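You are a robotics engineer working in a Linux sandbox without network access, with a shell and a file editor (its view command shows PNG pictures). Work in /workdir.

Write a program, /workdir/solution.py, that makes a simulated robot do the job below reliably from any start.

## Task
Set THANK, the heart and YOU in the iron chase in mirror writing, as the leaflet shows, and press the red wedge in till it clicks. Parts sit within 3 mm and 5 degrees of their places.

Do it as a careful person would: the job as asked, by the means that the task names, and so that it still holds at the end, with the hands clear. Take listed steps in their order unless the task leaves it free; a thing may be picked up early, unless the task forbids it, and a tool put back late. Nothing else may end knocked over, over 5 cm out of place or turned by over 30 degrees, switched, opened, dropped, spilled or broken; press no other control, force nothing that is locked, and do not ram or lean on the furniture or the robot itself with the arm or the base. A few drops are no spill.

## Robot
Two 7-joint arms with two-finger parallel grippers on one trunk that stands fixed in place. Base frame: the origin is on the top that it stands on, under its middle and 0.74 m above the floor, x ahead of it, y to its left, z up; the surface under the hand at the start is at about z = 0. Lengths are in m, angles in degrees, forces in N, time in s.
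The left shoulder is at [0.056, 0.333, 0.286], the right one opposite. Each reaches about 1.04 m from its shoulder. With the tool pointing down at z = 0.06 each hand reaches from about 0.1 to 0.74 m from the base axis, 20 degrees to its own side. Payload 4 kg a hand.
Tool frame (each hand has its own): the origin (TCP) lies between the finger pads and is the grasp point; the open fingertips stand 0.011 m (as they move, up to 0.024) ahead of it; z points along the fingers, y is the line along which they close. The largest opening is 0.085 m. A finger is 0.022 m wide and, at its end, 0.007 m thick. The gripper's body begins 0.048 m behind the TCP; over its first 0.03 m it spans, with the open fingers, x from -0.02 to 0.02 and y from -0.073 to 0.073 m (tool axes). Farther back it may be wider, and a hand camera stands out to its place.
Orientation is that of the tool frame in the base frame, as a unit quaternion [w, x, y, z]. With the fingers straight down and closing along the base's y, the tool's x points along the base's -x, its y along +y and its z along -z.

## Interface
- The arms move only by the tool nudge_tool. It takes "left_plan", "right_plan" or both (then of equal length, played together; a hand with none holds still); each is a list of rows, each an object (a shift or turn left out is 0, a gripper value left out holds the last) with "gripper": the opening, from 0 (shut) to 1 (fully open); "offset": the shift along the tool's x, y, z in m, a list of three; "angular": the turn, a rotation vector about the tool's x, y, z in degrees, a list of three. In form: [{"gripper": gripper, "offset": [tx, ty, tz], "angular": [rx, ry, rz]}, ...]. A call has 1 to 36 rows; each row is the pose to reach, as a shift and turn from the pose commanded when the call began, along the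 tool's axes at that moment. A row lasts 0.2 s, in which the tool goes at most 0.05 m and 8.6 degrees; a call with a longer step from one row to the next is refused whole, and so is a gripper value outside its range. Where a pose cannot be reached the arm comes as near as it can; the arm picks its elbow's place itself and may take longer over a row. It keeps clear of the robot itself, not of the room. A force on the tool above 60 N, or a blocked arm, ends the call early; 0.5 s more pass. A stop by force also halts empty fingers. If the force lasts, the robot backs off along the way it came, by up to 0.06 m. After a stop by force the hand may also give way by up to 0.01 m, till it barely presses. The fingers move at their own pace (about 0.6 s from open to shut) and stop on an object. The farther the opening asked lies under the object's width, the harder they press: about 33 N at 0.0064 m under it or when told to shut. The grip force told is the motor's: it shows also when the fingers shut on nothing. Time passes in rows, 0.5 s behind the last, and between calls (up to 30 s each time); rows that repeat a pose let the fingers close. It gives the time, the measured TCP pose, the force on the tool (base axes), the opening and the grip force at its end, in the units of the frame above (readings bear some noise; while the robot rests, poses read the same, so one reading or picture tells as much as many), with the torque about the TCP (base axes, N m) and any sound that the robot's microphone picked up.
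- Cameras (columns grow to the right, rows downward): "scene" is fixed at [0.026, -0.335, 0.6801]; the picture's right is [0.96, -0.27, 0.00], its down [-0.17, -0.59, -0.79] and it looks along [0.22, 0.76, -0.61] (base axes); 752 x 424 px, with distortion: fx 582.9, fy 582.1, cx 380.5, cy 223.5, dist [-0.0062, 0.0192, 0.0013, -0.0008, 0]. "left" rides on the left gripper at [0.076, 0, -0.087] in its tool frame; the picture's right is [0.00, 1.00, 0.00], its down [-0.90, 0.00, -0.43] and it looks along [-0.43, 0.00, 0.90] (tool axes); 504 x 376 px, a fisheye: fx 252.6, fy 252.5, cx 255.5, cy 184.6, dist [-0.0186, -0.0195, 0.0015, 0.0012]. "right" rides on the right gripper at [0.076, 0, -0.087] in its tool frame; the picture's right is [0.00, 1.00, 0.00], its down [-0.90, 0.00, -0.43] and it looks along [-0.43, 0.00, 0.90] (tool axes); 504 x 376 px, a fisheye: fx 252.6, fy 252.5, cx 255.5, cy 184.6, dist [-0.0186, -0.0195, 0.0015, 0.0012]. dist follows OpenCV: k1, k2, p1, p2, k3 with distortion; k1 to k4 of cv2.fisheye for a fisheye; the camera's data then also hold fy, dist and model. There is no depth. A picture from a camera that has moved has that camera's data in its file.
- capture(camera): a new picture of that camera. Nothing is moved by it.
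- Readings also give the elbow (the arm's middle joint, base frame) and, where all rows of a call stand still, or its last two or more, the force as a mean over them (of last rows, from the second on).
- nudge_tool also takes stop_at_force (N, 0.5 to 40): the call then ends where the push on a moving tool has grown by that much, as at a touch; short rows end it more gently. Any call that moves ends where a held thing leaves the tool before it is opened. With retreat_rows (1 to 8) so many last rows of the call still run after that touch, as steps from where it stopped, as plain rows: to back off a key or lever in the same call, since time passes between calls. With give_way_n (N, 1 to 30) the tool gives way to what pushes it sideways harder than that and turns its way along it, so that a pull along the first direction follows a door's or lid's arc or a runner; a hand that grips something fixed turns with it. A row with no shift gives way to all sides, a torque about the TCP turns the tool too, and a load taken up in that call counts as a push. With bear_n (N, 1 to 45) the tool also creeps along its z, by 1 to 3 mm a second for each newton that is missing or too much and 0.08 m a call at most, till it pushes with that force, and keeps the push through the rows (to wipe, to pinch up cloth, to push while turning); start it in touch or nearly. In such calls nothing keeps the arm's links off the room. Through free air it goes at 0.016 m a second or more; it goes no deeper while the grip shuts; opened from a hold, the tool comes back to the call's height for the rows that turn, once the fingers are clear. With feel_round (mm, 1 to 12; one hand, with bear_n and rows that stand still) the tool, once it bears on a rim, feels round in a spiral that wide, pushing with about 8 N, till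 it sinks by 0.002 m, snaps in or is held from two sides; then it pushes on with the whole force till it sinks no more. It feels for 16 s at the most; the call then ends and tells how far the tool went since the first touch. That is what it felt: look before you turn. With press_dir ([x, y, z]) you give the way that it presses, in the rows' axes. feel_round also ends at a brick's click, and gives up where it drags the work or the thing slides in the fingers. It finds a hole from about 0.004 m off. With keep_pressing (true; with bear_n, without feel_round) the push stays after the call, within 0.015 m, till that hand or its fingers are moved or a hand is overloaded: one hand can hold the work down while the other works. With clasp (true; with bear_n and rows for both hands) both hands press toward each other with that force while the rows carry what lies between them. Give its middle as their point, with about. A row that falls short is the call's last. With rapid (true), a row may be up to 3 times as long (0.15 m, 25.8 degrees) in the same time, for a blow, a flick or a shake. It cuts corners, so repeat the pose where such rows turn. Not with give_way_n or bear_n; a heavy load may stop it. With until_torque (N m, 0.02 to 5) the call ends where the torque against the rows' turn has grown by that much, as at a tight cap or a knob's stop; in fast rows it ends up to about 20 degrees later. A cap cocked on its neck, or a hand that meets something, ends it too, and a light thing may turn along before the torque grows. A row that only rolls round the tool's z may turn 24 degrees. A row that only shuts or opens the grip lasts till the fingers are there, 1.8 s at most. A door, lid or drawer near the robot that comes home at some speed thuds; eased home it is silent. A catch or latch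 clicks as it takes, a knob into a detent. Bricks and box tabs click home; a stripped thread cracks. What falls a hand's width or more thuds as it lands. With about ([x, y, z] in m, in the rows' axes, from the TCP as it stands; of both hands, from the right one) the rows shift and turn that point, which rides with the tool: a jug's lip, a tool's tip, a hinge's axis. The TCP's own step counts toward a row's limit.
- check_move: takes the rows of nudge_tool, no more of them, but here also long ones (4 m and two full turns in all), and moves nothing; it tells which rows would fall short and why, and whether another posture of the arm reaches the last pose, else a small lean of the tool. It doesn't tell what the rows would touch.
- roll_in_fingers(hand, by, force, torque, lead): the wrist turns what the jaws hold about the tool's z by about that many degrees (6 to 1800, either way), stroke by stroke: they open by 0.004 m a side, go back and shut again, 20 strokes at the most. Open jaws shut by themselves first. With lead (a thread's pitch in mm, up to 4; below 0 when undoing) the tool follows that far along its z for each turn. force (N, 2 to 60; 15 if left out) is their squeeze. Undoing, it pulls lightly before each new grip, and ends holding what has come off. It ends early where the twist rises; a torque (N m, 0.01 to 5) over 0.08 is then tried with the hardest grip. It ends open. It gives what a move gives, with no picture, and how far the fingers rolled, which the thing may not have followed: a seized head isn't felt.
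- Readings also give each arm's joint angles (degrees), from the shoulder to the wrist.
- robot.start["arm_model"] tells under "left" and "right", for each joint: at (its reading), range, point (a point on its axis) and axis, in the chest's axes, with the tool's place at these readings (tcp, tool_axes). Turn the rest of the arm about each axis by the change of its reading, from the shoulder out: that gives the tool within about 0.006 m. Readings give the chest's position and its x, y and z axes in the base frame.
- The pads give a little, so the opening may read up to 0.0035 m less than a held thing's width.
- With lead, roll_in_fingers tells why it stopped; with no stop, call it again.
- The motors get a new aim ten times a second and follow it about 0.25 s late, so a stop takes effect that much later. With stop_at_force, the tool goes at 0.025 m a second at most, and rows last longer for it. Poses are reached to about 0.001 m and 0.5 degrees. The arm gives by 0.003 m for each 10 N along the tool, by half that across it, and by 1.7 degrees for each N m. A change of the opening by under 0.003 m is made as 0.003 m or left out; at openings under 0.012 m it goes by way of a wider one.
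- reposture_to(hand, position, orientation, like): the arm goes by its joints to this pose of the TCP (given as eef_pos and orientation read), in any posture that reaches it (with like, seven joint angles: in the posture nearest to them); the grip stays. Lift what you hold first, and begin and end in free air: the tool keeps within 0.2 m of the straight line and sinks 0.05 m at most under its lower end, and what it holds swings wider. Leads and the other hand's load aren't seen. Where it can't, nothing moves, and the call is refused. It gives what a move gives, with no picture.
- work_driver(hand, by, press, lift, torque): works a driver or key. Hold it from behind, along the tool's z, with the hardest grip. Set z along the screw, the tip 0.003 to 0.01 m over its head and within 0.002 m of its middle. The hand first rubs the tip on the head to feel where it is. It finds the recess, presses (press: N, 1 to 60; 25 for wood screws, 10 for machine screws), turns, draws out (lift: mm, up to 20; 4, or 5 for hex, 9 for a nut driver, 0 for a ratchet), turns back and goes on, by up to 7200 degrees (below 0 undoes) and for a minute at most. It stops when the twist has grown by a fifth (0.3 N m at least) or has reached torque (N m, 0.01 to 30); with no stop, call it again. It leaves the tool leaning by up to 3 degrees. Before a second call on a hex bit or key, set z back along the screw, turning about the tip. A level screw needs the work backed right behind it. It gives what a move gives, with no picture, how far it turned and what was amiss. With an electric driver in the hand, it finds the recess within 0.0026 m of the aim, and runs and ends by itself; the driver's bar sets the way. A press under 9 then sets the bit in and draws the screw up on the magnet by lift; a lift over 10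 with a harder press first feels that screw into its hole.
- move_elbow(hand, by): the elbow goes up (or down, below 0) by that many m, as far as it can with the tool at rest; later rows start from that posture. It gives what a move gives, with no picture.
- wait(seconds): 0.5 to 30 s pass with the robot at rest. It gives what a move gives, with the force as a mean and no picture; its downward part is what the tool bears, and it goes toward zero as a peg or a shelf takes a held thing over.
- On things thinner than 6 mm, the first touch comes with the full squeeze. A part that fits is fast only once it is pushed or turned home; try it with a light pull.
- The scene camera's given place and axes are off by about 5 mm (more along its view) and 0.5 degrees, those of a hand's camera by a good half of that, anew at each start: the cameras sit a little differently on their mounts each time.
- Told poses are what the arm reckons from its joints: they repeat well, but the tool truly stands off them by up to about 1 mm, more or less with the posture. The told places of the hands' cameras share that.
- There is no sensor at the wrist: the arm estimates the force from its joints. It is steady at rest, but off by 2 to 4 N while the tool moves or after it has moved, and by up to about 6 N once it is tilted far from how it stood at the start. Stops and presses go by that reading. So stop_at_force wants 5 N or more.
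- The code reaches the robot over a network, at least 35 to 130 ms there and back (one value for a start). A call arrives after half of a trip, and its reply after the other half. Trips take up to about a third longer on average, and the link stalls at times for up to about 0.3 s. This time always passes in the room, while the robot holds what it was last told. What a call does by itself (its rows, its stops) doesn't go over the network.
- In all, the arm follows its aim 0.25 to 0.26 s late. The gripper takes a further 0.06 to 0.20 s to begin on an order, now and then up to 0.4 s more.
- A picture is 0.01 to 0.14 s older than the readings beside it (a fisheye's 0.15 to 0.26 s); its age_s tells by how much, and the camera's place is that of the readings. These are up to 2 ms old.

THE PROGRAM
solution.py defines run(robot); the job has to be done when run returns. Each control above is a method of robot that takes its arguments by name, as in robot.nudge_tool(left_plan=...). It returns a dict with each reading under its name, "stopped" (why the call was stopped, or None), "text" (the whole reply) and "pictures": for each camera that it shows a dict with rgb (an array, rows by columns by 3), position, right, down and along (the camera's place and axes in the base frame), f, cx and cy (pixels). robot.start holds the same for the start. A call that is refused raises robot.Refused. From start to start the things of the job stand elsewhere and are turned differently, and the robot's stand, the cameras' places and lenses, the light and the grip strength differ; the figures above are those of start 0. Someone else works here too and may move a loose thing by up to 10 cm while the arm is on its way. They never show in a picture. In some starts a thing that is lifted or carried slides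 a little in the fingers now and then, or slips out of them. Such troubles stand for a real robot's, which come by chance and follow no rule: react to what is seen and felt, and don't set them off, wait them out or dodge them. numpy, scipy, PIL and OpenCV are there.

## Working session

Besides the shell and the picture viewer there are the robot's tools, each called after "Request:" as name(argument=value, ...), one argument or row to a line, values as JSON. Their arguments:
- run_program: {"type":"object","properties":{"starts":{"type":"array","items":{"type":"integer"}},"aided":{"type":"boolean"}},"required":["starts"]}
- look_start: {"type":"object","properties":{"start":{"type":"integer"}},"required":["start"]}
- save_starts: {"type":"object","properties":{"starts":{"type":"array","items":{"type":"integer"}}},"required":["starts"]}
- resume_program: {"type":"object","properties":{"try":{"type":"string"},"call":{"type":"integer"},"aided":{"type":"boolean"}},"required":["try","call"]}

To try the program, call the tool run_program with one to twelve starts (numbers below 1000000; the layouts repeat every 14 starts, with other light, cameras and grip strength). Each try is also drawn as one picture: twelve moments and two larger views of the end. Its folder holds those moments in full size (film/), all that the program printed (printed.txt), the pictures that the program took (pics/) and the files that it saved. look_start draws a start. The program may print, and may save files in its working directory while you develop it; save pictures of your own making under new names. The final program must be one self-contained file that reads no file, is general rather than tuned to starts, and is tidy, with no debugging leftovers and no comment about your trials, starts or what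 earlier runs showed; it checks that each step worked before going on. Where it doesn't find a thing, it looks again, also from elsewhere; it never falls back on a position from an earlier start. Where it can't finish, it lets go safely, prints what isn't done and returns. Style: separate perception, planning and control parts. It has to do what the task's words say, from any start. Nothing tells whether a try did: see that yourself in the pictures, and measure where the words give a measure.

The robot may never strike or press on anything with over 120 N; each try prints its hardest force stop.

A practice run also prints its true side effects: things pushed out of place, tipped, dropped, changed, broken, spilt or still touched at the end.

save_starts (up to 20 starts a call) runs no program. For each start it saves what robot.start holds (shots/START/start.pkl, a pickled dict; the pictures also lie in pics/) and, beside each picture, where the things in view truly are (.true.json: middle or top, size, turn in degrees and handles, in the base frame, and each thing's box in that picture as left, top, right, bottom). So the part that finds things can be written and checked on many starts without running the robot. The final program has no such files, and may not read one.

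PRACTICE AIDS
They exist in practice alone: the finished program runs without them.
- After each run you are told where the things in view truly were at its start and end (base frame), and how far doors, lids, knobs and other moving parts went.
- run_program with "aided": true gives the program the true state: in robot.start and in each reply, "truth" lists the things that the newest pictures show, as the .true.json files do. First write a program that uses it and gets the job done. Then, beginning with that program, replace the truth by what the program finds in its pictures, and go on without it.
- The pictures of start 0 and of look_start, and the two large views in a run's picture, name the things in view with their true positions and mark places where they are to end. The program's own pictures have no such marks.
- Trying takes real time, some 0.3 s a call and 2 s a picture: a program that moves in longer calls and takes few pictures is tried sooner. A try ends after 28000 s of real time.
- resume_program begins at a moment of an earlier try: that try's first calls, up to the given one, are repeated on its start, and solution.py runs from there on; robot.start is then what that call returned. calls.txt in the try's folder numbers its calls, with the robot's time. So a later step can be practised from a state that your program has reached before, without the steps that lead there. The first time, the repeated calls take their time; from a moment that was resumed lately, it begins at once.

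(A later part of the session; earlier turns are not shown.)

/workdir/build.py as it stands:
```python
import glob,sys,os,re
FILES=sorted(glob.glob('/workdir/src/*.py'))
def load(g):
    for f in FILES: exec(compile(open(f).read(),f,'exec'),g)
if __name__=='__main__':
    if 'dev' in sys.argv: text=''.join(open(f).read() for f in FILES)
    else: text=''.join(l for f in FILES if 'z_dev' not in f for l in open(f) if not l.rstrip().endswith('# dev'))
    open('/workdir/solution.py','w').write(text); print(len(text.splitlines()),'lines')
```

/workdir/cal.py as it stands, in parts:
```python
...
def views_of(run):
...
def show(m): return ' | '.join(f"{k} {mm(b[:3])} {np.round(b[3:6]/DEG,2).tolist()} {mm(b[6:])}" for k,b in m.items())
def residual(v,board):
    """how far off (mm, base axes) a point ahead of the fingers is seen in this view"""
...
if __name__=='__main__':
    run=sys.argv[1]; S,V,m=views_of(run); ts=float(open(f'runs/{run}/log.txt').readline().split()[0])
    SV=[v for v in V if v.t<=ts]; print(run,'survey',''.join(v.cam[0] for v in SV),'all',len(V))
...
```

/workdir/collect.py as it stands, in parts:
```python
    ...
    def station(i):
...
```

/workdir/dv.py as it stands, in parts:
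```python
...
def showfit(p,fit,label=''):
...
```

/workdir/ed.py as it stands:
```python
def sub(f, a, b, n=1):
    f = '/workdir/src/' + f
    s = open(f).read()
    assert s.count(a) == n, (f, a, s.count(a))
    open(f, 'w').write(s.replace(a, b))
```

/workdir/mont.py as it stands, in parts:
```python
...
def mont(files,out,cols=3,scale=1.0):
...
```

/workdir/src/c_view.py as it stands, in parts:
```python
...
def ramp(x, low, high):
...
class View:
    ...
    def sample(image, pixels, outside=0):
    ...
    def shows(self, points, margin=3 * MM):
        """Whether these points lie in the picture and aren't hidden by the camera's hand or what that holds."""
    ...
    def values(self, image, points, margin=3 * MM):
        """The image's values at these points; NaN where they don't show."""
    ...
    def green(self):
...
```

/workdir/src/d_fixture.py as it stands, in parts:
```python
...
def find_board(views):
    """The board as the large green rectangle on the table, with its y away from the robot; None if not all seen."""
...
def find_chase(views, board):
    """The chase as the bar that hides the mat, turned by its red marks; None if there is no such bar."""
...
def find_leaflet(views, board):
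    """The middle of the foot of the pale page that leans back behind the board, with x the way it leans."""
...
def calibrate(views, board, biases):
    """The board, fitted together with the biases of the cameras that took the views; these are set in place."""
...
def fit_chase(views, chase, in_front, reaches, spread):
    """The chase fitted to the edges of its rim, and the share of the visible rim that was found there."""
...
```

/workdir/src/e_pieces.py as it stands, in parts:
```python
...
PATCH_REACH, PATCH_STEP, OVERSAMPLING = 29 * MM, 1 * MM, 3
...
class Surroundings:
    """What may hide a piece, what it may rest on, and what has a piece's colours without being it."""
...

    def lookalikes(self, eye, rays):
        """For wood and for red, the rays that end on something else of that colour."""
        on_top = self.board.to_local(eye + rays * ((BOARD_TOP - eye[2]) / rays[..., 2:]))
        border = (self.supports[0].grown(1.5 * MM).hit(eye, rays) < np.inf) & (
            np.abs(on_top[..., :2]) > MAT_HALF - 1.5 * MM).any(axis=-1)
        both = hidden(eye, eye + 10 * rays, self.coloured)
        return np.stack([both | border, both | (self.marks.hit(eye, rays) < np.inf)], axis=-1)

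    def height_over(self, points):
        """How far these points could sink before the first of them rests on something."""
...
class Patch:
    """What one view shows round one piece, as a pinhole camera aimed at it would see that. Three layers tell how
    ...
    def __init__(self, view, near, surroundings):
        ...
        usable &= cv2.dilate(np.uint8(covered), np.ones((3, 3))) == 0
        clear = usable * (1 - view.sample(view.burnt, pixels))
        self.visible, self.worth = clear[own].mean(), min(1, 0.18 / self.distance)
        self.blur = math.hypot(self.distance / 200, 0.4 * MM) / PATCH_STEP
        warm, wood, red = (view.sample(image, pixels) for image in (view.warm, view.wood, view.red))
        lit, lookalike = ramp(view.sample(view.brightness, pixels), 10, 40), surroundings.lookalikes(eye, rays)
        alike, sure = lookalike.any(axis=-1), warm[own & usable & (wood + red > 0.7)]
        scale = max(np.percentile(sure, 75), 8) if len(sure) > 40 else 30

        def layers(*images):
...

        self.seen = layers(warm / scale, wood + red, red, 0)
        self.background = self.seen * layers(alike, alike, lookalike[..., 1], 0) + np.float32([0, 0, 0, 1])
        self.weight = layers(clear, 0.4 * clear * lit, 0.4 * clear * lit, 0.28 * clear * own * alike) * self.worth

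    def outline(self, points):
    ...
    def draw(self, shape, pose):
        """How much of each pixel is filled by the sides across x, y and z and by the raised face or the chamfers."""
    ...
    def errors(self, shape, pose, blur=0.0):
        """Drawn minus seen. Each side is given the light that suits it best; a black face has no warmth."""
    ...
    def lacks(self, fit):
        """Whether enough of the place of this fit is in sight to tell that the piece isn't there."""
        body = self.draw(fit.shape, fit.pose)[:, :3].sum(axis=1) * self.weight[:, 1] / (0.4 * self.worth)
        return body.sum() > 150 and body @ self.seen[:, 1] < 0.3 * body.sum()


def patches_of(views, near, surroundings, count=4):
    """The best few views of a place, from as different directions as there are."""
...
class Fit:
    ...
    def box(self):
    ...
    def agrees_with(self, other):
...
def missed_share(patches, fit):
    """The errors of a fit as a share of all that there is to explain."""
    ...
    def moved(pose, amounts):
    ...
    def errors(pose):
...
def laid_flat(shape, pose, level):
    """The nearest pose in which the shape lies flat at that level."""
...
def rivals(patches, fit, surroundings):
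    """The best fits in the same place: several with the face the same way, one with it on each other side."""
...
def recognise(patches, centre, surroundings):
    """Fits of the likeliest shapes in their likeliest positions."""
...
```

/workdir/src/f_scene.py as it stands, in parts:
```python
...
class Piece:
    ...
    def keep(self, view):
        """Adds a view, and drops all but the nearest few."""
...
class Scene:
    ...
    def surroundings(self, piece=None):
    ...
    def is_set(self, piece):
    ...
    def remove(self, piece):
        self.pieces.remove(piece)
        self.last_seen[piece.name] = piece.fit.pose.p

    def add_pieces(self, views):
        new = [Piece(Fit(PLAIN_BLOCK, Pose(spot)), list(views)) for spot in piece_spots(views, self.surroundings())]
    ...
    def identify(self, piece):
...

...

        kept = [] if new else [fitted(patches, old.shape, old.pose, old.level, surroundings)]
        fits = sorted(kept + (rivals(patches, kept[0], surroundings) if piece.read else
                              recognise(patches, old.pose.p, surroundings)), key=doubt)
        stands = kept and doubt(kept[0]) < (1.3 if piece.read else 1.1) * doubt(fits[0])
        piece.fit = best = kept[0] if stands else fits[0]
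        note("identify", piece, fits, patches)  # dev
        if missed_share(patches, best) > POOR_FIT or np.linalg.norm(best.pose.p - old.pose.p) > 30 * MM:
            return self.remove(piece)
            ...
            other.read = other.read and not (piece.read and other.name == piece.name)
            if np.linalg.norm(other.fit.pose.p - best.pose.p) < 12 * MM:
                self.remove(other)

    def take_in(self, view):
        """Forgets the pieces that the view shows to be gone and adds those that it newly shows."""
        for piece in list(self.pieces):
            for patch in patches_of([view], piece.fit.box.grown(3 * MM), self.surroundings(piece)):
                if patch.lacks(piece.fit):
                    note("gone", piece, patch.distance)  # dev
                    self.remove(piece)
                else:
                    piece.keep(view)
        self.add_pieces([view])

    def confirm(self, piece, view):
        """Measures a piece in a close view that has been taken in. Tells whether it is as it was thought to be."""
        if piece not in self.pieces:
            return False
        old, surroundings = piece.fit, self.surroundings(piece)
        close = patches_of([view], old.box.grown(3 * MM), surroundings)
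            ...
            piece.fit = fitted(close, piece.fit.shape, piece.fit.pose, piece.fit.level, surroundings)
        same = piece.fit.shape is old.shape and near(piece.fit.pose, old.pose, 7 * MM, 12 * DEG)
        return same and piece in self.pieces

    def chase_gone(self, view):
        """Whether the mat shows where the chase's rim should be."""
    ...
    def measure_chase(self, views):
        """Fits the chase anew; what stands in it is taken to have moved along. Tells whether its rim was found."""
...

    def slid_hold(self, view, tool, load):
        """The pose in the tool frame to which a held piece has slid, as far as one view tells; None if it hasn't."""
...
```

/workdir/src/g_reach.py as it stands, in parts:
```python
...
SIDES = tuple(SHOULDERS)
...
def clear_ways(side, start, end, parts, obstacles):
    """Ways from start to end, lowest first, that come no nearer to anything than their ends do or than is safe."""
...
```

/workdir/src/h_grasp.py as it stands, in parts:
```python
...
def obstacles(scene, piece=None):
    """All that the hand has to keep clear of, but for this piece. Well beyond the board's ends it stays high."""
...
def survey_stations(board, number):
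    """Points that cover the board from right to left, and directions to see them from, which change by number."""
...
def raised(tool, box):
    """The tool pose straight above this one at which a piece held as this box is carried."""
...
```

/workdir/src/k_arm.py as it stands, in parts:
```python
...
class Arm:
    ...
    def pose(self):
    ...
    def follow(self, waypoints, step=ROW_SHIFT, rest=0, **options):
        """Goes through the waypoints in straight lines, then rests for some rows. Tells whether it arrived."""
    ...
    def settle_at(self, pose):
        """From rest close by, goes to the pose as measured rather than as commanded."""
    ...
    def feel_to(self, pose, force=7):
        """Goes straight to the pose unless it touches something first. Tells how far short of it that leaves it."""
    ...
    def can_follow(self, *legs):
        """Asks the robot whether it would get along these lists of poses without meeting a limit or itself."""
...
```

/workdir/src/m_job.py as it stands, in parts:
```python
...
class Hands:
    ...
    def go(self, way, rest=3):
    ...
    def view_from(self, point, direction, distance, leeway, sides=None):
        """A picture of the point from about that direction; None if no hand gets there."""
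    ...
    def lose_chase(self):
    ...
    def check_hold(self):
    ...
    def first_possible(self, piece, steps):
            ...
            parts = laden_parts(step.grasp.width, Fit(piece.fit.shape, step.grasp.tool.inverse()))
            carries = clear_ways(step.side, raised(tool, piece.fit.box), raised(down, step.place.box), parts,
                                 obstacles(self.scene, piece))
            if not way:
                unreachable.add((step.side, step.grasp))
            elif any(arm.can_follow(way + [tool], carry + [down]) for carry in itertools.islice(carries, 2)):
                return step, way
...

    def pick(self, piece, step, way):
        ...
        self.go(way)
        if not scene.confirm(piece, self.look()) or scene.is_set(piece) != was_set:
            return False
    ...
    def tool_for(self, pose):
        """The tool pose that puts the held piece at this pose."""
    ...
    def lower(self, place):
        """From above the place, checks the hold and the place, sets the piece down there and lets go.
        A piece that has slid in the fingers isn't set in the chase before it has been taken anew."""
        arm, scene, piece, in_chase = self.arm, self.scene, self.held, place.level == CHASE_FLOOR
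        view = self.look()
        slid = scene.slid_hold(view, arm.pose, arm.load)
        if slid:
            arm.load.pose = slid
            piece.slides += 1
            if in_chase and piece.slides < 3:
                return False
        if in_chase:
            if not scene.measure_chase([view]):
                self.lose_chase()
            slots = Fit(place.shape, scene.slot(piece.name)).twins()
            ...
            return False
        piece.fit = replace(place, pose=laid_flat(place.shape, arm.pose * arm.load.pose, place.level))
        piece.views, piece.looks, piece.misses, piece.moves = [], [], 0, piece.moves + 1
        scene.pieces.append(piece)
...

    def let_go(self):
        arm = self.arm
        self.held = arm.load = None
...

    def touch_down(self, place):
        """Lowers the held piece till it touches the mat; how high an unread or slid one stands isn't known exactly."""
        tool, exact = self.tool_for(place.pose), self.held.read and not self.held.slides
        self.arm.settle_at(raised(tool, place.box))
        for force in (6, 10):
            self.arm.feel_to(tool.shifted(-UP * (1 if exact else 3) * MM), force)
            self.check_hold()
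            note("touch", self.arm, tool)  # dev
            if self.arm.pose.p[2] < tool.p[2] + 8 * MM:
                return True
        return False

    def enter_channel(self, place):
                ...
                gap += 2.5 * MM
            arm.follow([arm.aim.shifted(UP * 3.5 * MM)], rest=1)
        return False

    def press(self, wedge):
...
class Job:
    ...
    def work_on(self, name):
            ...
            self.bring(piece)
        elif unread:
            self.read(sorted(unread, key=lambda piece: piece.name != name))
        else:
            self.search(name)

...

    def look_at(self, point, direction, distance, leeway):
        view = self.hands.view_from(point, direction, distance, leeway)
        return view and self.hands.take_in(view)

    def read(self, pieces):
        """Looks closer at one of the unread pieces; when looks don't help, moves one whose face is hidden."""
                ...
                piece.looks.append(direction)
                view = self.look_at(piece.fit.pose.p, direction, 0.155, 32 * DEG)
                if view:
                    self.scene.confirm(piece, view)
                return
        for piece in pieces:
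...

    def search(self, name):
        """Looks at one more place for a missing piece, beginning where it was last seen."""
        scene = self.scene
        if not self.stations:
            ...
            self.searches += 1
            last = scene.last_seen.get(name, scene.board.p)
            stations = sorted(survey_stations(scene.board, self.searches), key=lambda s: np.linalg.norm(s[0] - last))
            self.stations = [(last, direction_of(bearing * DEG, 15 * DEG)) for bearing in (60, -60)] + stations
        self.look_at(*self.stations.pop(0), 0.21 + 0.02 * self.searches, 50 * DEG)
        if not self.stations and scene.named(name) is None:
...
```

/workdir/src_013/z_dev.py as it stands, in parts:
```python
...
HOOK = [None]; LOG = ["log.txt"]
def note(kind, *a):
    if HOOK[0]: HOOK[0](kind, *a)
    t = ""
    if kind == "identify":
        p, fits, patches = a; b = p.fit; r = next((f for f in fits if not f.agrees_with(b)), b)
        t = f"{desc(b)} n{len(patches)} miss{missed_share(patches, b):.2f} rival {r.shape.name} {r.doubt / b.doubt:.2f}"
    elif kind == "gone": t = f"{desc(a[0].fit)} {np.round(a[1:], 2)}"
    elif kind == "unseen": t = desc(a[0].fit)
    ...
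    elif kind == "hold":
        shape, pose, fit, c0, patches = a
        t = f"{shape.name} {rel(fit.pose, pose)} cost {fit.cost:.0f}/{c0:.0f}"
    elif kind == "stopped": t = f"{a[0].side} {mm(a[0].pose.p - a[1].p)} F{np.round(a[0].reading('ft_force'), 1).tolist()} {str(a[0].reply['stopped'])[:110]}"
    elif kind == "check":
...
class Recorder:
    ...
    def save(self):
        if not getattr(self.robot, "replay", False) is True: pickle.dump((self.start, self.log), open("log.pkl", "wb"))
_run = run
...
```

View /workdir/v/t.png

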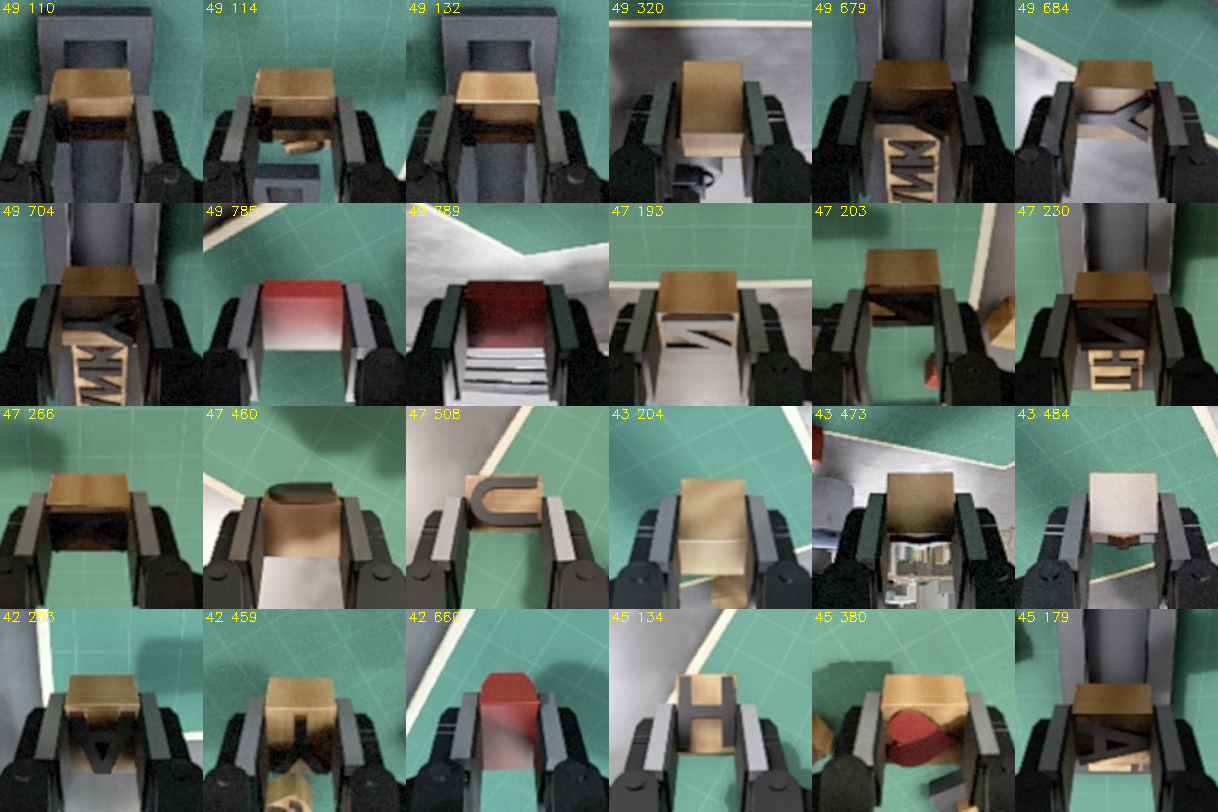

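```bash
cd /workdir && python3 - <<'EOF'
from ed import sub
# --- glare
sub('e_pieces.py', '''    def lookalikes(self, eye, rays):
        """For wood and for red, the rays that end on something else of that colour."""
        on_top = self.board.to_local(eye + rays * ((BOARD_TOP - eye[2]) / rays[..., 2:]))
        border = (self.supports[0].grown(1.5 * MM).hit(eye, rays) < np.inf) & (
            np.abs(on_top[..., :2]) > MAT_HALF - 1.5 * MM).any(axis=-1)
        both = hidden(eye, eye + 10 * rays, self.coloured)
        return np.stack([both | border, both | (self.marks.hit(eye, rays) < np.inf)], axis=-1)
''', '''    def backdrops(self, eye, rays):
        """The rays that end on the bare mat, and those that end on the chase."""
        on_chase = Box(self.chase, (*CHASE_HALF, CHASE_RIM)).grown(2 * MM).hit(eye, rays) < np.inf
        return self.inside_mat(eye, rays, 3 * MM) & ~on_chase, on_chase

    def inside_mat(self, eye, rays, margin):
        on_top = self.board.to_local(eye + rays * ((BOARD_TOP - eye[2]) / np.minimum(rays[..., 2:], -1e-9)))
        return (np.abs(on_top[..., :2]) < MAT_HALF - margin).all(axis=-1)

    def lookalikes(self, eye, rays):
        """For wood and for red, the rays that end on something else of that colour."""
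        border = (self.supports[0].grown(1.5 * MM).hit(eye, rays) < np.inf) & ~self.inside_mat(eye, rays, 1.5 * MM)
        both = hidden(eye, eye + 10 * rays, self.coloured)
        return np.stack([both | border, both | (self.marks.hit(eye, rays) < np.inf)], axis=-1)

    def allows(self, fit):
        """Whether a piece could be there, neither sunk into something nor hanging in the air."""
        sunk = any(box.distance(fit.pose.p) < 5 * MM for box in self.supports + [TABLE])
        return not sunk and self.height_over(fit.pose.to_world(fit.shape.skin)) < 6 * MM
''')
sub('e_pieces.py', '''        clear = usable * (1 - view.sample(view.burnt, pixels))
        self.visible, self.worth = clear[own].mean(), min(1, 0.18 / self.distance)
        self.blur = math.hypot(self.distance / 200, 0.4 * MM) / PATCH_STEP
        warm, wood, red = (view.sample(image, pixels) for image in (view.warm, view.wood, view.red))
        lit, lookalike = ramp(view.sample(view.brightness, pixels), 10, 40), surroundings.lookalikes(eye, rays)
        alike, sure = lookalike.any(axis=-1), warm[own & usable & (wood + red > 0.7)]
        scale = max(np.percentile(sure, 75), 8) if len(sure) > 40 else 30
''', '''        brightness, warm, wood, red, green, burnt = (view.sample(image, pixels) for image in (
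            view.brightness, view.warm, view.wood, view.red, view.green, view.burnt))
        # Glare makes wood and iron alike pale, but leaves the mat green.
        pale = ramp(brightness, 105, 145) * np.maximum(1 - wood - red - green, 0)
        on_mat, on_chase = surroundings.backdrops(eye, rays)
        clear = usable * (1 - burnt * ~on_mat) * (1 - pale * on_chase)
        self.visible, self.worth = clear[own].mean(), min(1, 0.18 / self.distance)
        self.blur = math.hypot(self.distance / 200, 0.4 * MM) / PATCH_STEP
        lit, lookalike = ramp(brightness, 10, 40), surroundings.lookalikes(eye, rays)
        alike, sure = lookalike.any(axis=-1), warm[own & usable & (wood + red > 0.7)]
        scale = max(np.percentile(sure, 75), 8) if len(sure) > 40 else 30
''')
sub('e_pieces.py', '''        self.seen = layers(warm / scale, wood + red, red, 0)
''', '''        self.seen = layers(warm / scale, wood + red + pale * on_mat, red, 0)
''')
sub('e_pieces.py', '''        self.weight = layers(clear, 0.4 * clear * lit, 0.4 * clear * lit, 0.28 * clear * own * alike) * self.worth
''', '''        self.weight = layers(1 - burnt, 0.4 * lit, 0.4 * lit * (1 - burnt), 0.28 * own * alike) * layers(*[clear] * 4)
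        self.weight *= self.worth
''')
sub('e_pieces.py', '''        body = self.draw(fit.shape, fit.pose)[:, :3].sum(axis=1) * self.weight[:, 1] / (0.4 * self.worth)
        return body.sum() > 150 and body @ self.seen[:, 1] < 0.3 * body.sum()
''', '''        sides = self.draw(fit.shape, fit.pose)[:, :3].T * self.weight[:, 1] / (0.4 * self.worth)
        return sides.sum() > 150 and (sides @ self.seen[:, 1] < 0.3 * sides.sum(axis=1) + 8).all()
''')

# --- scene
sub('f_scene.py', '''        fits = sorted(kept + (rivals(patches, kept[0], surroundings) if piece.read else
                              recognise(patches, old.pose.p, surroundings)), key=doubt)
''', '''        fits = rivals(patches, kept[0], surroundings) if piece.read else recognise(patches, old.pose.p, surroundings)
        fits = sorted(kept + list(filter(surroundings.allows, fits)), key=doubt)
        if not fits:
            return self.remove(piece)
''')
sub('f_scene.py', '''            if np.linalg.norm(other.fit.pose.p - best.pose.p) < 12 * MM:
''', '''            if best.box.distance(other.fit.pose.p) < 4 * MM:
''')
sub('f_scene.py', '''    def take_in(self, view):
        """Forgets the pieces that the view shows to be gone and adds those that it newly shows."""
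        for piece in list(self.pieces):
            for patch in patches_of([view], piece.fit.box.grown(3 * MM), self.surroundings(piece)):
                if patch.lacks(piece.fit):
                    note("gone", piece, patch.distance)  # dev
                    self.remove(piece)
                else:
                    piece.keep(view)
        self.add_pieces([view])

    def confirm(self, piece, view):
        """Measures a piece in a close view that has been taken in. Tells whether it is as it was thought to be."""
        if piece not in self.pieces:
            return False
''', '''    def take_in(self, view, looked_at=None):
        """Forgets the loose pieces that the view shows to be gone, measures the one looked at and adds new ones.
        Tells whether the one looked at is as it was thought to be."""
        for piece in [piece for piece in self.pieces if piece is looked_at or not self.is_set(piece)]:
            for patch in patches_of([view], piece.fit.box.grown(3 * MM), self.surroundings(piece)):
                if patch.lacks(piece.fit):
                    note("gone", piece, patch, self)  # dev
                    self.remove(piece)
                else:
                    piece.keep(view)
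        same = looked_at in self.pieces and self.measure(looked_at, view)
        self.add_pieces([view])
        return same and looked_at in self.pieces

    def measure(self, piece, view):
        """Fits a piece to a close view. Tells whether that has left its kind and its place much the same."""
''')
sub('f_scene.py', '''        same = piece.fit.shape is old.shape and near(piece.fit.pose, old.pose, 7 * MM, 12 * DEG)
        return same and piece in self.pieces
''', '''        return piece.fit.shape is old.shape and near(piece.fit.pose, old.pose, 7 * MM, 12 * DEG)
''')
s = open('src/f_scene.py').read()
i = s.index('    def slid_hold(')
open('src/f_scene.py', 'w').write(s[:i] + '''    def has_slid(self, view, tool, load):
        """Whether the view shows a held piece clearly off the place between the pads where it was grasped."""
        bare, held = copy.copy(view), load.box.moved(tool)
        bare.load = []
        patch = Patch(bare, held.grown(6 * MM), self.surroundings())
        shifts = np.array([(x, 0, z) for x in np.arange(-6, 6.1, 1.5) for z in range(0, 13, 2)]) * MM @ tool.R.T
        costs = np.array([np.square(patch.errors(load.shape, held.pose.shifted(shift))).sum() for shift in shifts])
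        seen = np.linalg.norm(np.cross(shifts, patch.frame.R[:, 2]), axis=1)
        note("hold", self, bare, tool, load, shifts, costs, seen)  # dev
        return costs[seen > 3.5 * MM].min() < 0.6 * costs[seen < 2 * MM].min()
''')
sub('f_scene.py', '''        note("identify", piece, fits, patches)  # dev
''', '''        note("identify", piece, fits, patches, self, old)  # dev
''')

# --- job
sub('m_job.py', '''    def take_in(self, view):
        if self.scene.chase_gone(view):
            self.lose_chase()
        self.scene.take_in(view)
        return view

    def look(self):
        return self.take_in(self.arm.look())
''', '''    def take_in(self, view, looked_at=None):
        if self.scene.chase_gone(view):
            self.lose_chase()
        return self.scene.take_in(view, looked_at)

    def look(self):
        view = self.arm.look()
        self.take_in(view)
        return view

    def confirm(self, piece):
        """Looks at the piece under the hand. Tells whether it is as it was thought to be."""
        return self.take_in(self.arm.look(), piece)
''')
sub('m_job.py', 'scene.confirm(piece, self.look())', 'self.confirm(piece)', 3)
sub('m_job.py', '''    def look_at(self, point, direction, distance, leeway):
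        view = self.hands.view_from(point, direction, distance, leeway)
        return view and self.hands.take_in(view)
''', '''    def look_at(self, point, direction, distance, leeway, piece=None):
        view = self.hands.view_from(point, direction, distance, leeway)
        if view:
            self.hands.take_in(view, piece)
        return view
''')
sub('m_job.py', '''                view = self.look_at(piece.fit.pose.p, direction, 0.155, 32 * DEG)
                if view:
                    self.scene.confirm(piece, view)
''', '''                self.look_at(piece.fit.pose.p, direction, 0.155, 32 * DEG, piece)
''')
sub('m_job.py', '''        """From above the place, checks the hold and the place, sets the piece down there and lets go.
        A piece that has slid in the fingers isn't set in the chase before it has been taken anew."""
        arm, scene, piece, in_chase = self.arm, self.scene, self.held, place.level == CHASE_FLOOR
        view = self.look()
        slid = scene.slid_hold(view, arm.pose, arm.load)
        if slid:
            arm.load.pose = slid
            piece.slides += 1
            if in_chase and piece.slides < 3:
                return False
        if in_chase:
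            if not scene.measure_chase([view]):
''', '''        """From above the place, checks that it is free, sets the piece down there and lets go."""
        arm, scene, piece, in_chase = self.arm, self.scene, self.held, place.level == CHASE_FLOOR
        view = self.look()
        if not in_chase: scene.has_slid(view, arm.pose, arm.load)  # dev
        if in_chase:
            if self.slid(view):
                return False
            if not scene.measure_chase([view]):
''')
sub('m_job.py', '''    def let_go(self):
''', '''    def slid(self, view):
        """Whether the held piece has slid in the fingers, and so has to be taken anew before it is set."""
        slid = self.held.slides < 4 and self.scene.has_slid(view, self.arm.pose, self.arm.load)
        self.held.slides += int(slid)
        return slid

    def let_go(self):
''')
sub('m_job.py', '''        """Lowers the held piece till it touches the mat; how high an unread or slid one stands isn't known exactly."""
        tool, exact = self.tool_for(place.pose), self.held.read and not self.held.slides
        self.arm.settle_at(raised(tool, place.box))
        for force in (6, 10):
            self.arm.feel_to(tool.shifted(-UP * (1 if exact else 3) * MM), force)
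            self.check_hold()
            note("touch", self.arm, tool)  # dev
            if self.arm.pose.p[2] < tool.p[2] + 8 * MM:
                return True
        return False
''', '''        """Lowers the held piece till it touches the mat. One that has slid touches early; that is felt twice."""
        tool = self.tool_for(place.pose)
        self.arm.settle_at(raised(tool, place.box))
        for force, early in ((6, 5 * MM), (10, 18 * MM)):
            self.arm.feel_to(tool.shifted(-UP * 2 * MM), force)
            self.check_hold()
            note("touch", self.arm, tool)  # dev
            if self.arm.pose.p[2] < tool.p[2] + early:
                return True
        return False
''')
sub('m_job.py', '''            arm.follow([arm.aim.shifted(UP * 3.5 * MM)], rest=1)
        return False
''', '''            arm.follow([arm.aim.shifted(UP * 3.5 * MM)], rest=2)
            if self.slid(arm.look()):
                break
        return False
''')
sub('m_job.py', '''            carries = clear_ways(step.side, raised(tool, piece.fit.box), raised(down, step.place.box), parts,
                                 obstacles(self.scene, piece))
''', '''            lifted = raised(tool, piece.fit.box)
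            carries = clear_ways(step.side, lifted, raised(down, step.place.box), parts, obstacles(self.scene, piece))
''')
sub('m_job.py', 'arm.can_follow(way + [tool], carry + [down]) for carry', 'arm.can_follow(way + [tool], [lifted, *carry, down]) for carry')
sub('m_job.py', '''        elif unread:
            self.read(sorted(unread, key=lambda piece: piece.name != name))
''', '''        elif name in scene.last_seen:
            self.look_at(scene.last_seen.pop(name), direction_of(scene.board.yaw, 10 * DEG), 0.22, 50 * DEG)
        elif unread:
            self.read(sorted(reversed(unread), key=lambda piece: piece.name != name))
''')
sub('m_job.py', '''        """Looks at one more place for a missing piece, beginning where it was last seen."""
''', '''        """Looks at one more place for a missing piece."""
''')
sub('m_job.py', '''            last = scene.last_seen.get(name, scene.board.p)
            stations = sorted(survey_stations(scene.board, self.searches), key=lambda s: np.linalg.norm(s[0] - last))
            self.stations = [(last, direction_of(bearing * DEG, 15 * DEG)) for bearing in (60, -60)] + stations
''', '''            self.stations = survey_stations(scene.board, self.searches)
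        self.stations.sort(key=lambda station: np.linalg.norm(station[0] - self.hands.arm.pose.p))
''')
sub('f_scene.py', '''        self.pieces.remove(piece)
        self.last_seen[piece.name] = piece.fit.pose.p
''', '''        self.pieces.remove(piece)
        if piece.read:
            self.last_seen[piece.name] = piece.fit.pose.p
''')

# --- dev log
sub('z_dev.py', 'p, fits, patches = a; b = p.fit;', 'p, fits, patches, sc, old = a; b = p.fit; record(kind, sc, [q.view for q in patches], old=dfit(old), fit=dfit(b), index=sc.pieces.index(p), read=p.read);')
sub('z_dev.py', '''    elif kind == "gone": t = f"{desc(a[0].fit)} {np.round(a[1:], 2)}"''', '''    elif kind == "gone": t = f"{desc(a[0].fit)} {a[1].distance:.2f}"; record(kind, a[2], [a[1].view], index=a[2].pieces.index(a[0]))''')
sub('z_dev.py', '''        shape, pose, fit, c0, patches = a
        t = f"{shape.name} {rel(fit.pose, pose)} cost {fit.cost:.0f}/{c0:.0f}"
''', '''        sc, view, tool, load, shifts, costs, seen = a; record(kind, sc, [view], tool=dpose(tool), load=dfit(load))
        far, firm = costs[seen > 3.5 * MM].min(), costs[seen < 2 * MM].min()
        t = f"{load.shape.name} best{mm(shifts[costs.argmin()] @ tool.R)} ratio {far / firm:.2f} firm {firm:.0f}" + " SLID" * int(far < 0.6 * firm)
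''')
sub('z_dev.py', '''def note(kind, *a):
''', '''EVENTS = []
def dpose(p): return (p.p, p.R)
def dfit(f): return (f.shape.name, dpose(f.pose), f.level)
def dview(v):
    d = {k: getattr(v, k) for k in ("rgb", "focal", "centre", "dist", "fisheye")}
    return dict(d, bias=v.bias.copy(), told=dpose(v.told), hand=[(dpose(b.pose), b.half) for b in v.hand], load=[(dpose(b.pose), b.half) for b in v.load])
def record(kind, sc, views, **more):
    if LOG[0] == "log.txt":
        EVENTS.append(dict(more, kind=kind, t=CLOCK[0], views=[dview(v) for v in views], scene=dict(board=dpose(sc.board), leaflet=dpose(sc.leaflet), chase=dpose(sc.chase), pieces=[(dfit(p.fit), p.read, [], p.moves) for p in sc.pieces])))
def note(kind, *a):
''')
sub('z_dev.py', 'pickle.dump((self.start, self.log), open', 'pickle.dump((dict(self.start, events=EVENTS), self.log), open')
EOF
sed -i "s#^def events(run):.*#def events(run): return pickle.load(open(f'/workdir/runs/{run}/log.pkl','rb'))[0]['events']#" dv.py
python3 build.py && python3 lint.py; python3 build.py dev; cat rec.py; df -h /workdir | tail -1; du -sh runs
```

```text
2009 lines
undefined set()
unused ['run']
unknown attrs set()
long []
2090 lines
from dv import *
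cv2.setNumThreads(1)
def show(patches,fit,label):
    L=[]
    for p in patches[:3]:
        P=ground_grid(Pose(p.frame.p+p.frame.R[:,2]*p.distance,p.frame.R),(PATCH_REACH,)*2,PATCH_STEP/2)
        im=p.view.sample(p.view.rgb,p.view.project(P))[:,:,::-1].copy(); im=np.uint8(255*(im/255.)**0.7)
        o=lambda x:np.int32(((p.outline(x)/16+0.5)/OVERSAMPLING-0.5)*2*8)
        cv2.polylines(im,[cv2.convexHull(o(fit.pose.to_world(fit.shape.body)))],True,(255,255,0),1,cv2.LINE_AA,3)
        if fit.shape.face.size and fit.pose.to_local(p.frame.p)[2]>0: cv2.polylines(im,[o(fit.pose.to_world(fit.shape.face[2]))],True,(255,0,255),1,cv2.LINE_AA,3)
        e=p.errors(fit.shape,fit.pose).reshape(PATCH_SIZE,-1,4)[:,:,:3]; s=cv2.resize(np.uint8(np.clip(128+e[:,:,::-1]*200,0,255)),im.shape[:2])
        L.append(np.vstack([im,s]))
    while len(L)<3: L.append(L[0]*0)
    im=np.hstack(L); cv2.putText(im,label,(2,12),0,0.42,(0,255,255),1); return im
def same(a,b):
    if a.shape is not b.shape: return False
    ang=a.pose.angle_to(b.pose)
    if a.shape.name in SAME_TURNED_ROUND: ang=min(ang,a.pose.angle_to(b.pose*Pose.flat(0,0,math.pi)))
    return ang<40*DEG
if __name__=='__main__':
  for s in map(int,sys.argv[1:]):
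    V,b,c,l=dataset(s); T=truth(s); t0=time.time(); ims=[]
    SV=[v for v in V[3:] if v.tag[0]=='S']
    spots=piece_spots(SV,Surroundings(b,c,l)); P={k:np.array(t['centre']) for k,t in T.items() if k in SHAPES}
    boxes=[Box(Pose(q),[0.012]*3) for q in spots]; out=[]
    for i,q in enumerate(spots):
        sur=Surroundings(b,c,l,boxes[:i]+boxes[i+1:])
        patches=patches_of(V[3:],Box(Pose(q),[0.017]*3),sur)
        if not patches: out.append('nopatch'); continue
        fits=sorted(recognise(patches,q,sur),key=lambda f:f.doubt); f=fits[0]; boxes[i]=f.box
        k=min(P,key=lambda k:np.linalg.norm(P[k]-q)); t=T[k]
        w=sum(p.worth**2*p.visible for p in patches)
        rival=next(g for g in fits if not same(g,fits[0]))
        tilt=math.acos(np.clip(f.pose.R[2,2],-1,1))/DEG; dy=wrap(f.pose.yaw-t['yaw']*DEG)/DEG
        if k in SAME_TURNED_ROUND: dy=(dy+90)%180-90
        e=np.linalg.norm(f.pose.p-P[k])*1000
        bad=f.shape.name!=k or e>2.5 or abs(tilt-t['tilt'])>6 or (t['tilt']<45 and abs(dy)>5)
        lab=f"{k}>{f.shape.name} n{len(patches)} e{e:.1f} t{tilt:.0f}/{t['tilt']} y{dy:.0f} c{f.cost/w:.0f} m{missed_share(patches,f):.2f} r{rival.shape.name}{rival.doubt/fits[0].doubt:.2f}"
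        out.append((k,bad,e,dy,f.cost/w,rival.doubt/fits[0].doubt,t['tilt']))
        if bad or t['tilt'] or k=='wedge' or rival.doubt/fits[0].doubt<1.25: print(s,'BAD' if bad else 'low',lab)
        ims.append(show(patches,f,lab))
    g=[o for o in out if o!='nopatch' and not o[1] and o[6]==0]
    print(s,'good upright',len(g),'e',np.max([o[2] for o in g]).round(1),'yaw',np.max([abs(o[3]) for o in g]).round(1),'cost',np.round([np.median([o[4] for o in g]),np.max([o[4] for o in g])]),'ratio',np.sort([o[5] for o in g])[:4],round(time.time()-t0))
    mont(ims,f'v/rec{s}.png',4)
/dev/vda        252G  3.4G   78G   5% /
1.9G	runs
```

```bash
cd /workdir && export OMP_NUM_THREADS=1 OPENBLAS_NUM_THREADS=1 && (python3 rec.py 14 15 16 17 18 19 20 > v/recA.txt 2>&1 & python3 rec.py 21 22 23 24 25 26 27 > v/recB.txt 2>&1; wait); cat v/recA.txt v/recB.txt | grep -v "low wedge"
```

```text
14 low H>H n4 e0.3 t33/31 y-1 c46 m0.05 rY2.34
14 good upright 10 e 1.5 yaw 0.8 cost [38. 45.] ratio [1.39 1.61 1.68 2.2 ] 26
15 BAD A>Y n4 e1.3 t90/90 y-122 c19 m0.01 rU1.31
15 BAD Y>N n4 e0.4 t90/90 y178 c43 m0.05 rH1.00
15 BAD N>K n4 e0.8 t90/90 y51 c28 m0.04 rK1.00
15 good upright 9 e 2.3 yaw 1.3 cost [38. 86.] ratio [1.31 1.46 1.5  1.66] 25
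16 low O>O n4 e1.1 t90/90 y-22 c38 m0.04 rU1.00
16 good upright 11 e 1.1 yaw 2.0 cost [26. 46.] ratio [1.7  1.7  1.82 2.09] 20
17 low H>H n4 e1.5 t90/90 y-2 c36 m0.06 rU1.18
17 BAD U>U n2 e2.9 t0/0 y2 c47 m0.07 rO2.03
17 good upright 10 e 2.0 yaw 1.2 cost [35. 58.] ratio [1.35 1.43 1.71 1.81] 18
18 low H>H n4 e1.0 t90/90 y-90 c55 m0.08 rU1.14
18 BAD E>T n3 e2.4 t0/0 y-5 c51 m0.09 rY1.16
18 low K>K n2 e1.3 t0/0 y-4 c50 m0.06 rE1.15
18 BAD K>E n2 e6.2 t90/0 y1 c51 m0.05 rE1.00
18 good upright 8 e 1.3 yaw 4.4 cost [39. 52.] ratio [1.15 1.34 1.92 2.32] 15
19 BAD U>S n4 e1.8 t90/90 y-102 c45 m0.06 rT1.02
19 good upright 11 e 1.4 yaw 1.3 cost [38. 49.] ratio [1.06 1.61 1.67 1.84] 19
20 BAD K>O n4 e1.5 t90/90 y-38 c16 m0.02 rU1.00
20 good upright 11 e 1.2 yaw 1.5 cost [30. 53.] ratio [1.11 1.64 1.77 2.17] 22
21 BAD N>K n4 e1.6 t90/90 y60 c57 m0.06 rK1.03
21 BAD Y>N n4 e0.3 t90/90 y118 c24 m0.03 rH1.00
21 low H>H n4 e0.7 t25/25 y0 c39 m0.04 rN1.98
21 BAD A>Y n4 e0.6 t90/90 y-180 c41 m0.04 rA1.07
21 low O>O n4 e0.9 t0/0 y-3 c66 m0.07 rU1.11
21 good upright 7 e 0.9 yaw 2.6 cost [35. 66.] ratio [1.11 1.4  2.05 2.29] 24
22 BAD H>H n4 e0.7 t180/90 y42 c31 m0.03 rN1.00
22 BAD O>U n2 e0.9 t0/0 y-5 c156 m0.22 rheart1.07
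22 low N>N n3 e0.6 t0/0 y-1 c85 m0.12 rH1.24
22 low A>A n4 e1.5 t19/18 y1 c50 m0.04 rY1.38
22 low K>K n2 e1.2 t0/0 y0 c126 m0.16 rY1.13
22 good upright 9 e 1.4 yaw 2.5 cost [ 44. 126.] ratio [1.13 1.18 1.24 1.55] 19
23 BAD H>U n4 e1.5 t90/90 y11 c48 m0.06 rU1.00
23 low N>N n4 e0.7 t0/0 y-0 c73 m0.11 rH1.21
23 good upright 11 e 1.1 yaw 1.7 cost [ 44. 100.] ratio [1.04 1.21 1.51 1.54] 17
24 low Y>Y n4 e1.2 t27/24 y-0 c38 m0.04 rT1.66
24 BAD U>T n4 e1.2 t90/90 y56 c38 m0.05 rT1.00
24 good upright 10 e 0.9 yaw 2.2 cost [35. 65.] ratio [1.11 1.28 1.8  2.03] 23
25 low N>N n4 e1.2 t27/25 y-1 c35 m0.04 rH1.48
25 low A>A n4 e0.6 t25/25 y-0 c52 m0.06 rY1.76
25 good upright 10 e 1.3 yaw 1.1 cost [35. 42.] ratio [1.71 1.99 2.1  2.18] 24
26 low A>A n4 e0.8 t90/90 y146 c35 m0.04 rH1.00
26 good upright 11 e 1.6 yaw 0.7 cost [34. 58.] ratio [1.39 1.61 1.67 1.76] 19
27 low N>N n4 e0.7 t21/20 y-2 c54 m0.08 rH1.30
27 good upright 11 e 1.1 yaw 1.6 cost [27. 97.] ratio [1.32 1.68 1.8  2.21] 20
```

```bash
cd /workdir && export OMP_NUM_THREADS=1 OPENBLAS_NUM_THREADS=1 && python3 - <<'EOF'
from ed import sub
sub('m_job.py', '''        piece.fit = replace(place, pose=laid_flat(place.shape, arm.pose * arm.load.pose, place.level))
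''', '''        piece.read = piece.read and piece.upright
        piece.fit = replace(place, pose=laid_flat(place.shape, arm.pose * arm.load.pose, place.level))
''')
EOF
cat > t.py <<'EOF'
from cal import *
ims=[]
for run,cases in (('014_start47',[((529,),(209,473,19)),((519,529),(209,473,19)),((519,529,537),(209,473,19)),((460,),(255,202,26))]),('014_start51',[((164,),(261,105,20)),((156,164),(261,105,20))]),('014_start43',[((491,),(283,-73,20))])):
    S,V,m=views_of(run); ts=float(open(f'runs/{run}/log.txt').readline().split()[0]); SV=[v for v in V if v.t<=ts]
    b=calibrate(SV,find_board(S),list(m.values())); print(show(m)); c=fit_chase(SV,find_chase(SV,b),[],(5,4,3,2),5*MM)[0]; sur=Surroundings(b,c,find_leaflet(S+SV,b))
    for side in SIDES:
        D=np.array([d for d in (residual(v,b) for v in V[len(SV):][:40] if v.cam==side) if d is not None])
        if len(D): print(side,len(D),'mean',mm(D.mean(0),2),'sd',mm(D.std(0),2))
    for ts,p in cases:
        p=np.array(p)*MM; P=patches_of([min(V,key=lambda v:abs(v.t-t)) for t in ts],Box(Pose(p),[0.017]*3),sur)
        if not P: print('no patch'); continue
        F=sorted(filter(sur.allows,recognise(P,p,sur)),key=lambda f:f.doubt); r=next(f for f in F if not f.agrees_with(F[0]))
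        print(run,ts,desc(F[0]),round(missed_share(P,F[0]),2),'|',desc(r),round(r.doubt/F[0].doubt,2),[q.lacks(F[0]) for q in P])
        ims+=[showfit(q,F[0],str(ts)) for q in P]
mont(ims,'v/t.png',5)
EOF
python3 t.py
```

```text
left [3.4, 0.7, -3.4] [-0.17, 0.43, 0.2] [-0.0, 0.4, 0.3] | right [1.4, -1.8, -3.8] [-0.22, -0.08, 0.14] [0.0, -0.4, 0.2]
left 11 mean [-0.4, 0.05, -0.09] sd [0.26, 0.19, 0.14]
right 26 mean [0.11, -0.02, 0.0] sd [0.12, 0.16, 0.2]
014_start47 (529,) T[195.0, 469.0, 20.0] up[0.0, 0.0, 1.0] y-160 L9 0.13 | T[195.0, 469.0, 20.0] up[0.0, 0.0, 1.0] y22 L9 1.03 [np.False_]
014_start47 (519, 529) K[209.0, 473.0, 20.0] up[-1.0, 0.0, 0.0] y0 L9 0.09 | T[208.0, 473.0, 19.0] up[-1.0, 0.0, 0.0] y0 L9 1.11 [np.False_, np.False_]
014_start47 (519, 529, 537) K[209.0, 473.0, 20.0] up[-1.0, 0.0, 0.0] y0 L9 0.07 | T[208.0, 473.0, 19.0] up[-1.0, 0.0, 0.0] y0 L9 1.06 [np.False_, np.False_, np.False_]
014_start47 (460,) heart[251.0, 207.0, 38.0] up[1.0, 0.0, 0.0] y0 L25 0.29 | heart[253.0, 207.0, 37.0] up[0.0, 0.0, -1.0] y-179 L25 1.06 [np.False_]
left [1.5, 0.7, -1.6] [-0.11, 0.15, -0.1] [-0.7, 0.2, 0.4] | right [-1.4, -0.3, -0.5] [-0.13, -0.02, -0.1] [0.7, -0.2, -0.4]
right 39 mean [0.05, -0.09, 0.05] sd [0.18, 0.16, 0.16]
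014_start51 (164,) U[266.0, 105.0, 19.0] up[-1.0, 0.0, 0.0] y0 L9 0.59 | O[266.0, 105.0, 19.0] up[-1.0, 0.0, 0.0] y0 L9 1.0 [np.False_]
014_start51 (156, 164) H[260.0, 105.0, 20.0] up[1.0, 0.0, 0.0] y0 L9 0.3 | U[261.0, 105.0, 19.0] up[-1.0, 0.0, 0.0] y0 L9 1.09 [np.False_, np.False_]
left [-1.2, 1.0, 1.7] [0.07, -0.35, 0.05] [0.4, -0.3, 0.3] | right [-1.0, -0.7, -0.1] [-0.14, 0.0, 0.04] [-0.4, 0.3, 0.0]
left 8 mean [-0.25, -0.0, 0.14] sd [0.29, 0.15, 0.31]
right 30 mean [-0.26, -0.13, -0.12] sd [0.29, 0.14, 0.21]
014_start43 (491,) Y[283.0, -73.0, 20.0] up[0.0, 0.0, 1.0] y-120 L9 0.02 | A[283.0, -73.0, 20.0] up[0.0, 0.0, 1.0] y60 L9 4.98 [np.False_]
```

View /workdir/v/t.png

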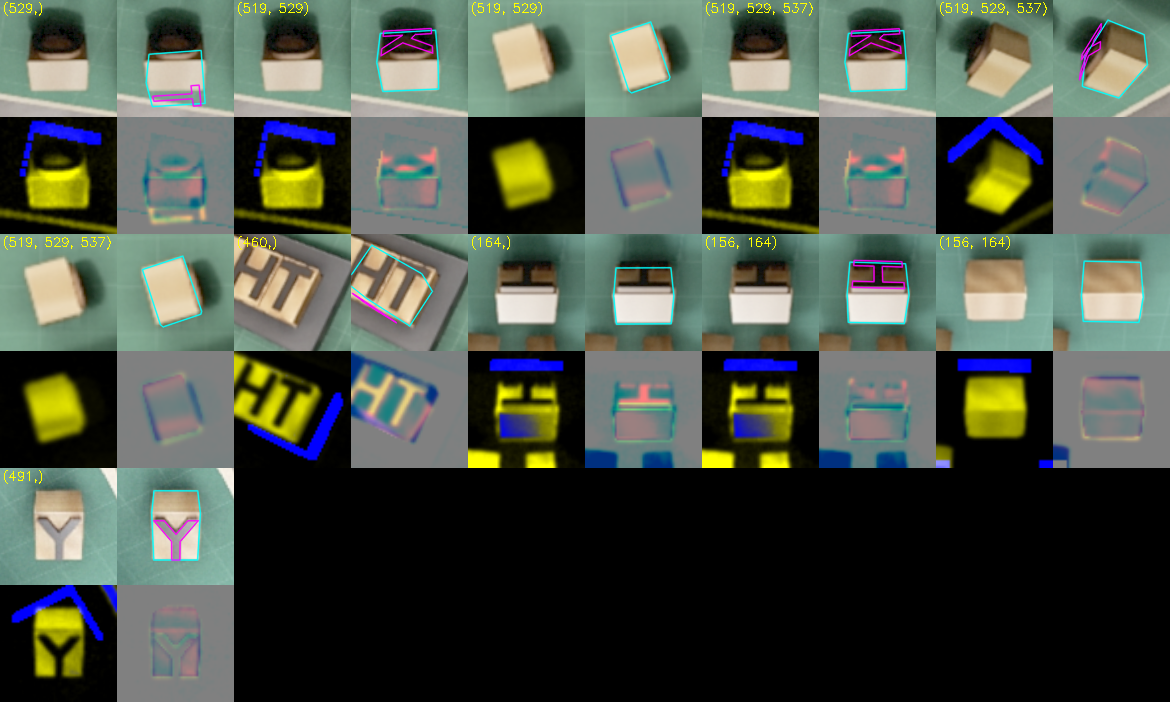

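```bash
cd /workdir && python3 build.py dev && rm -rf runs/013_start{28,29,32,34,35,36,38,39}
```

```text
2091 lines
```

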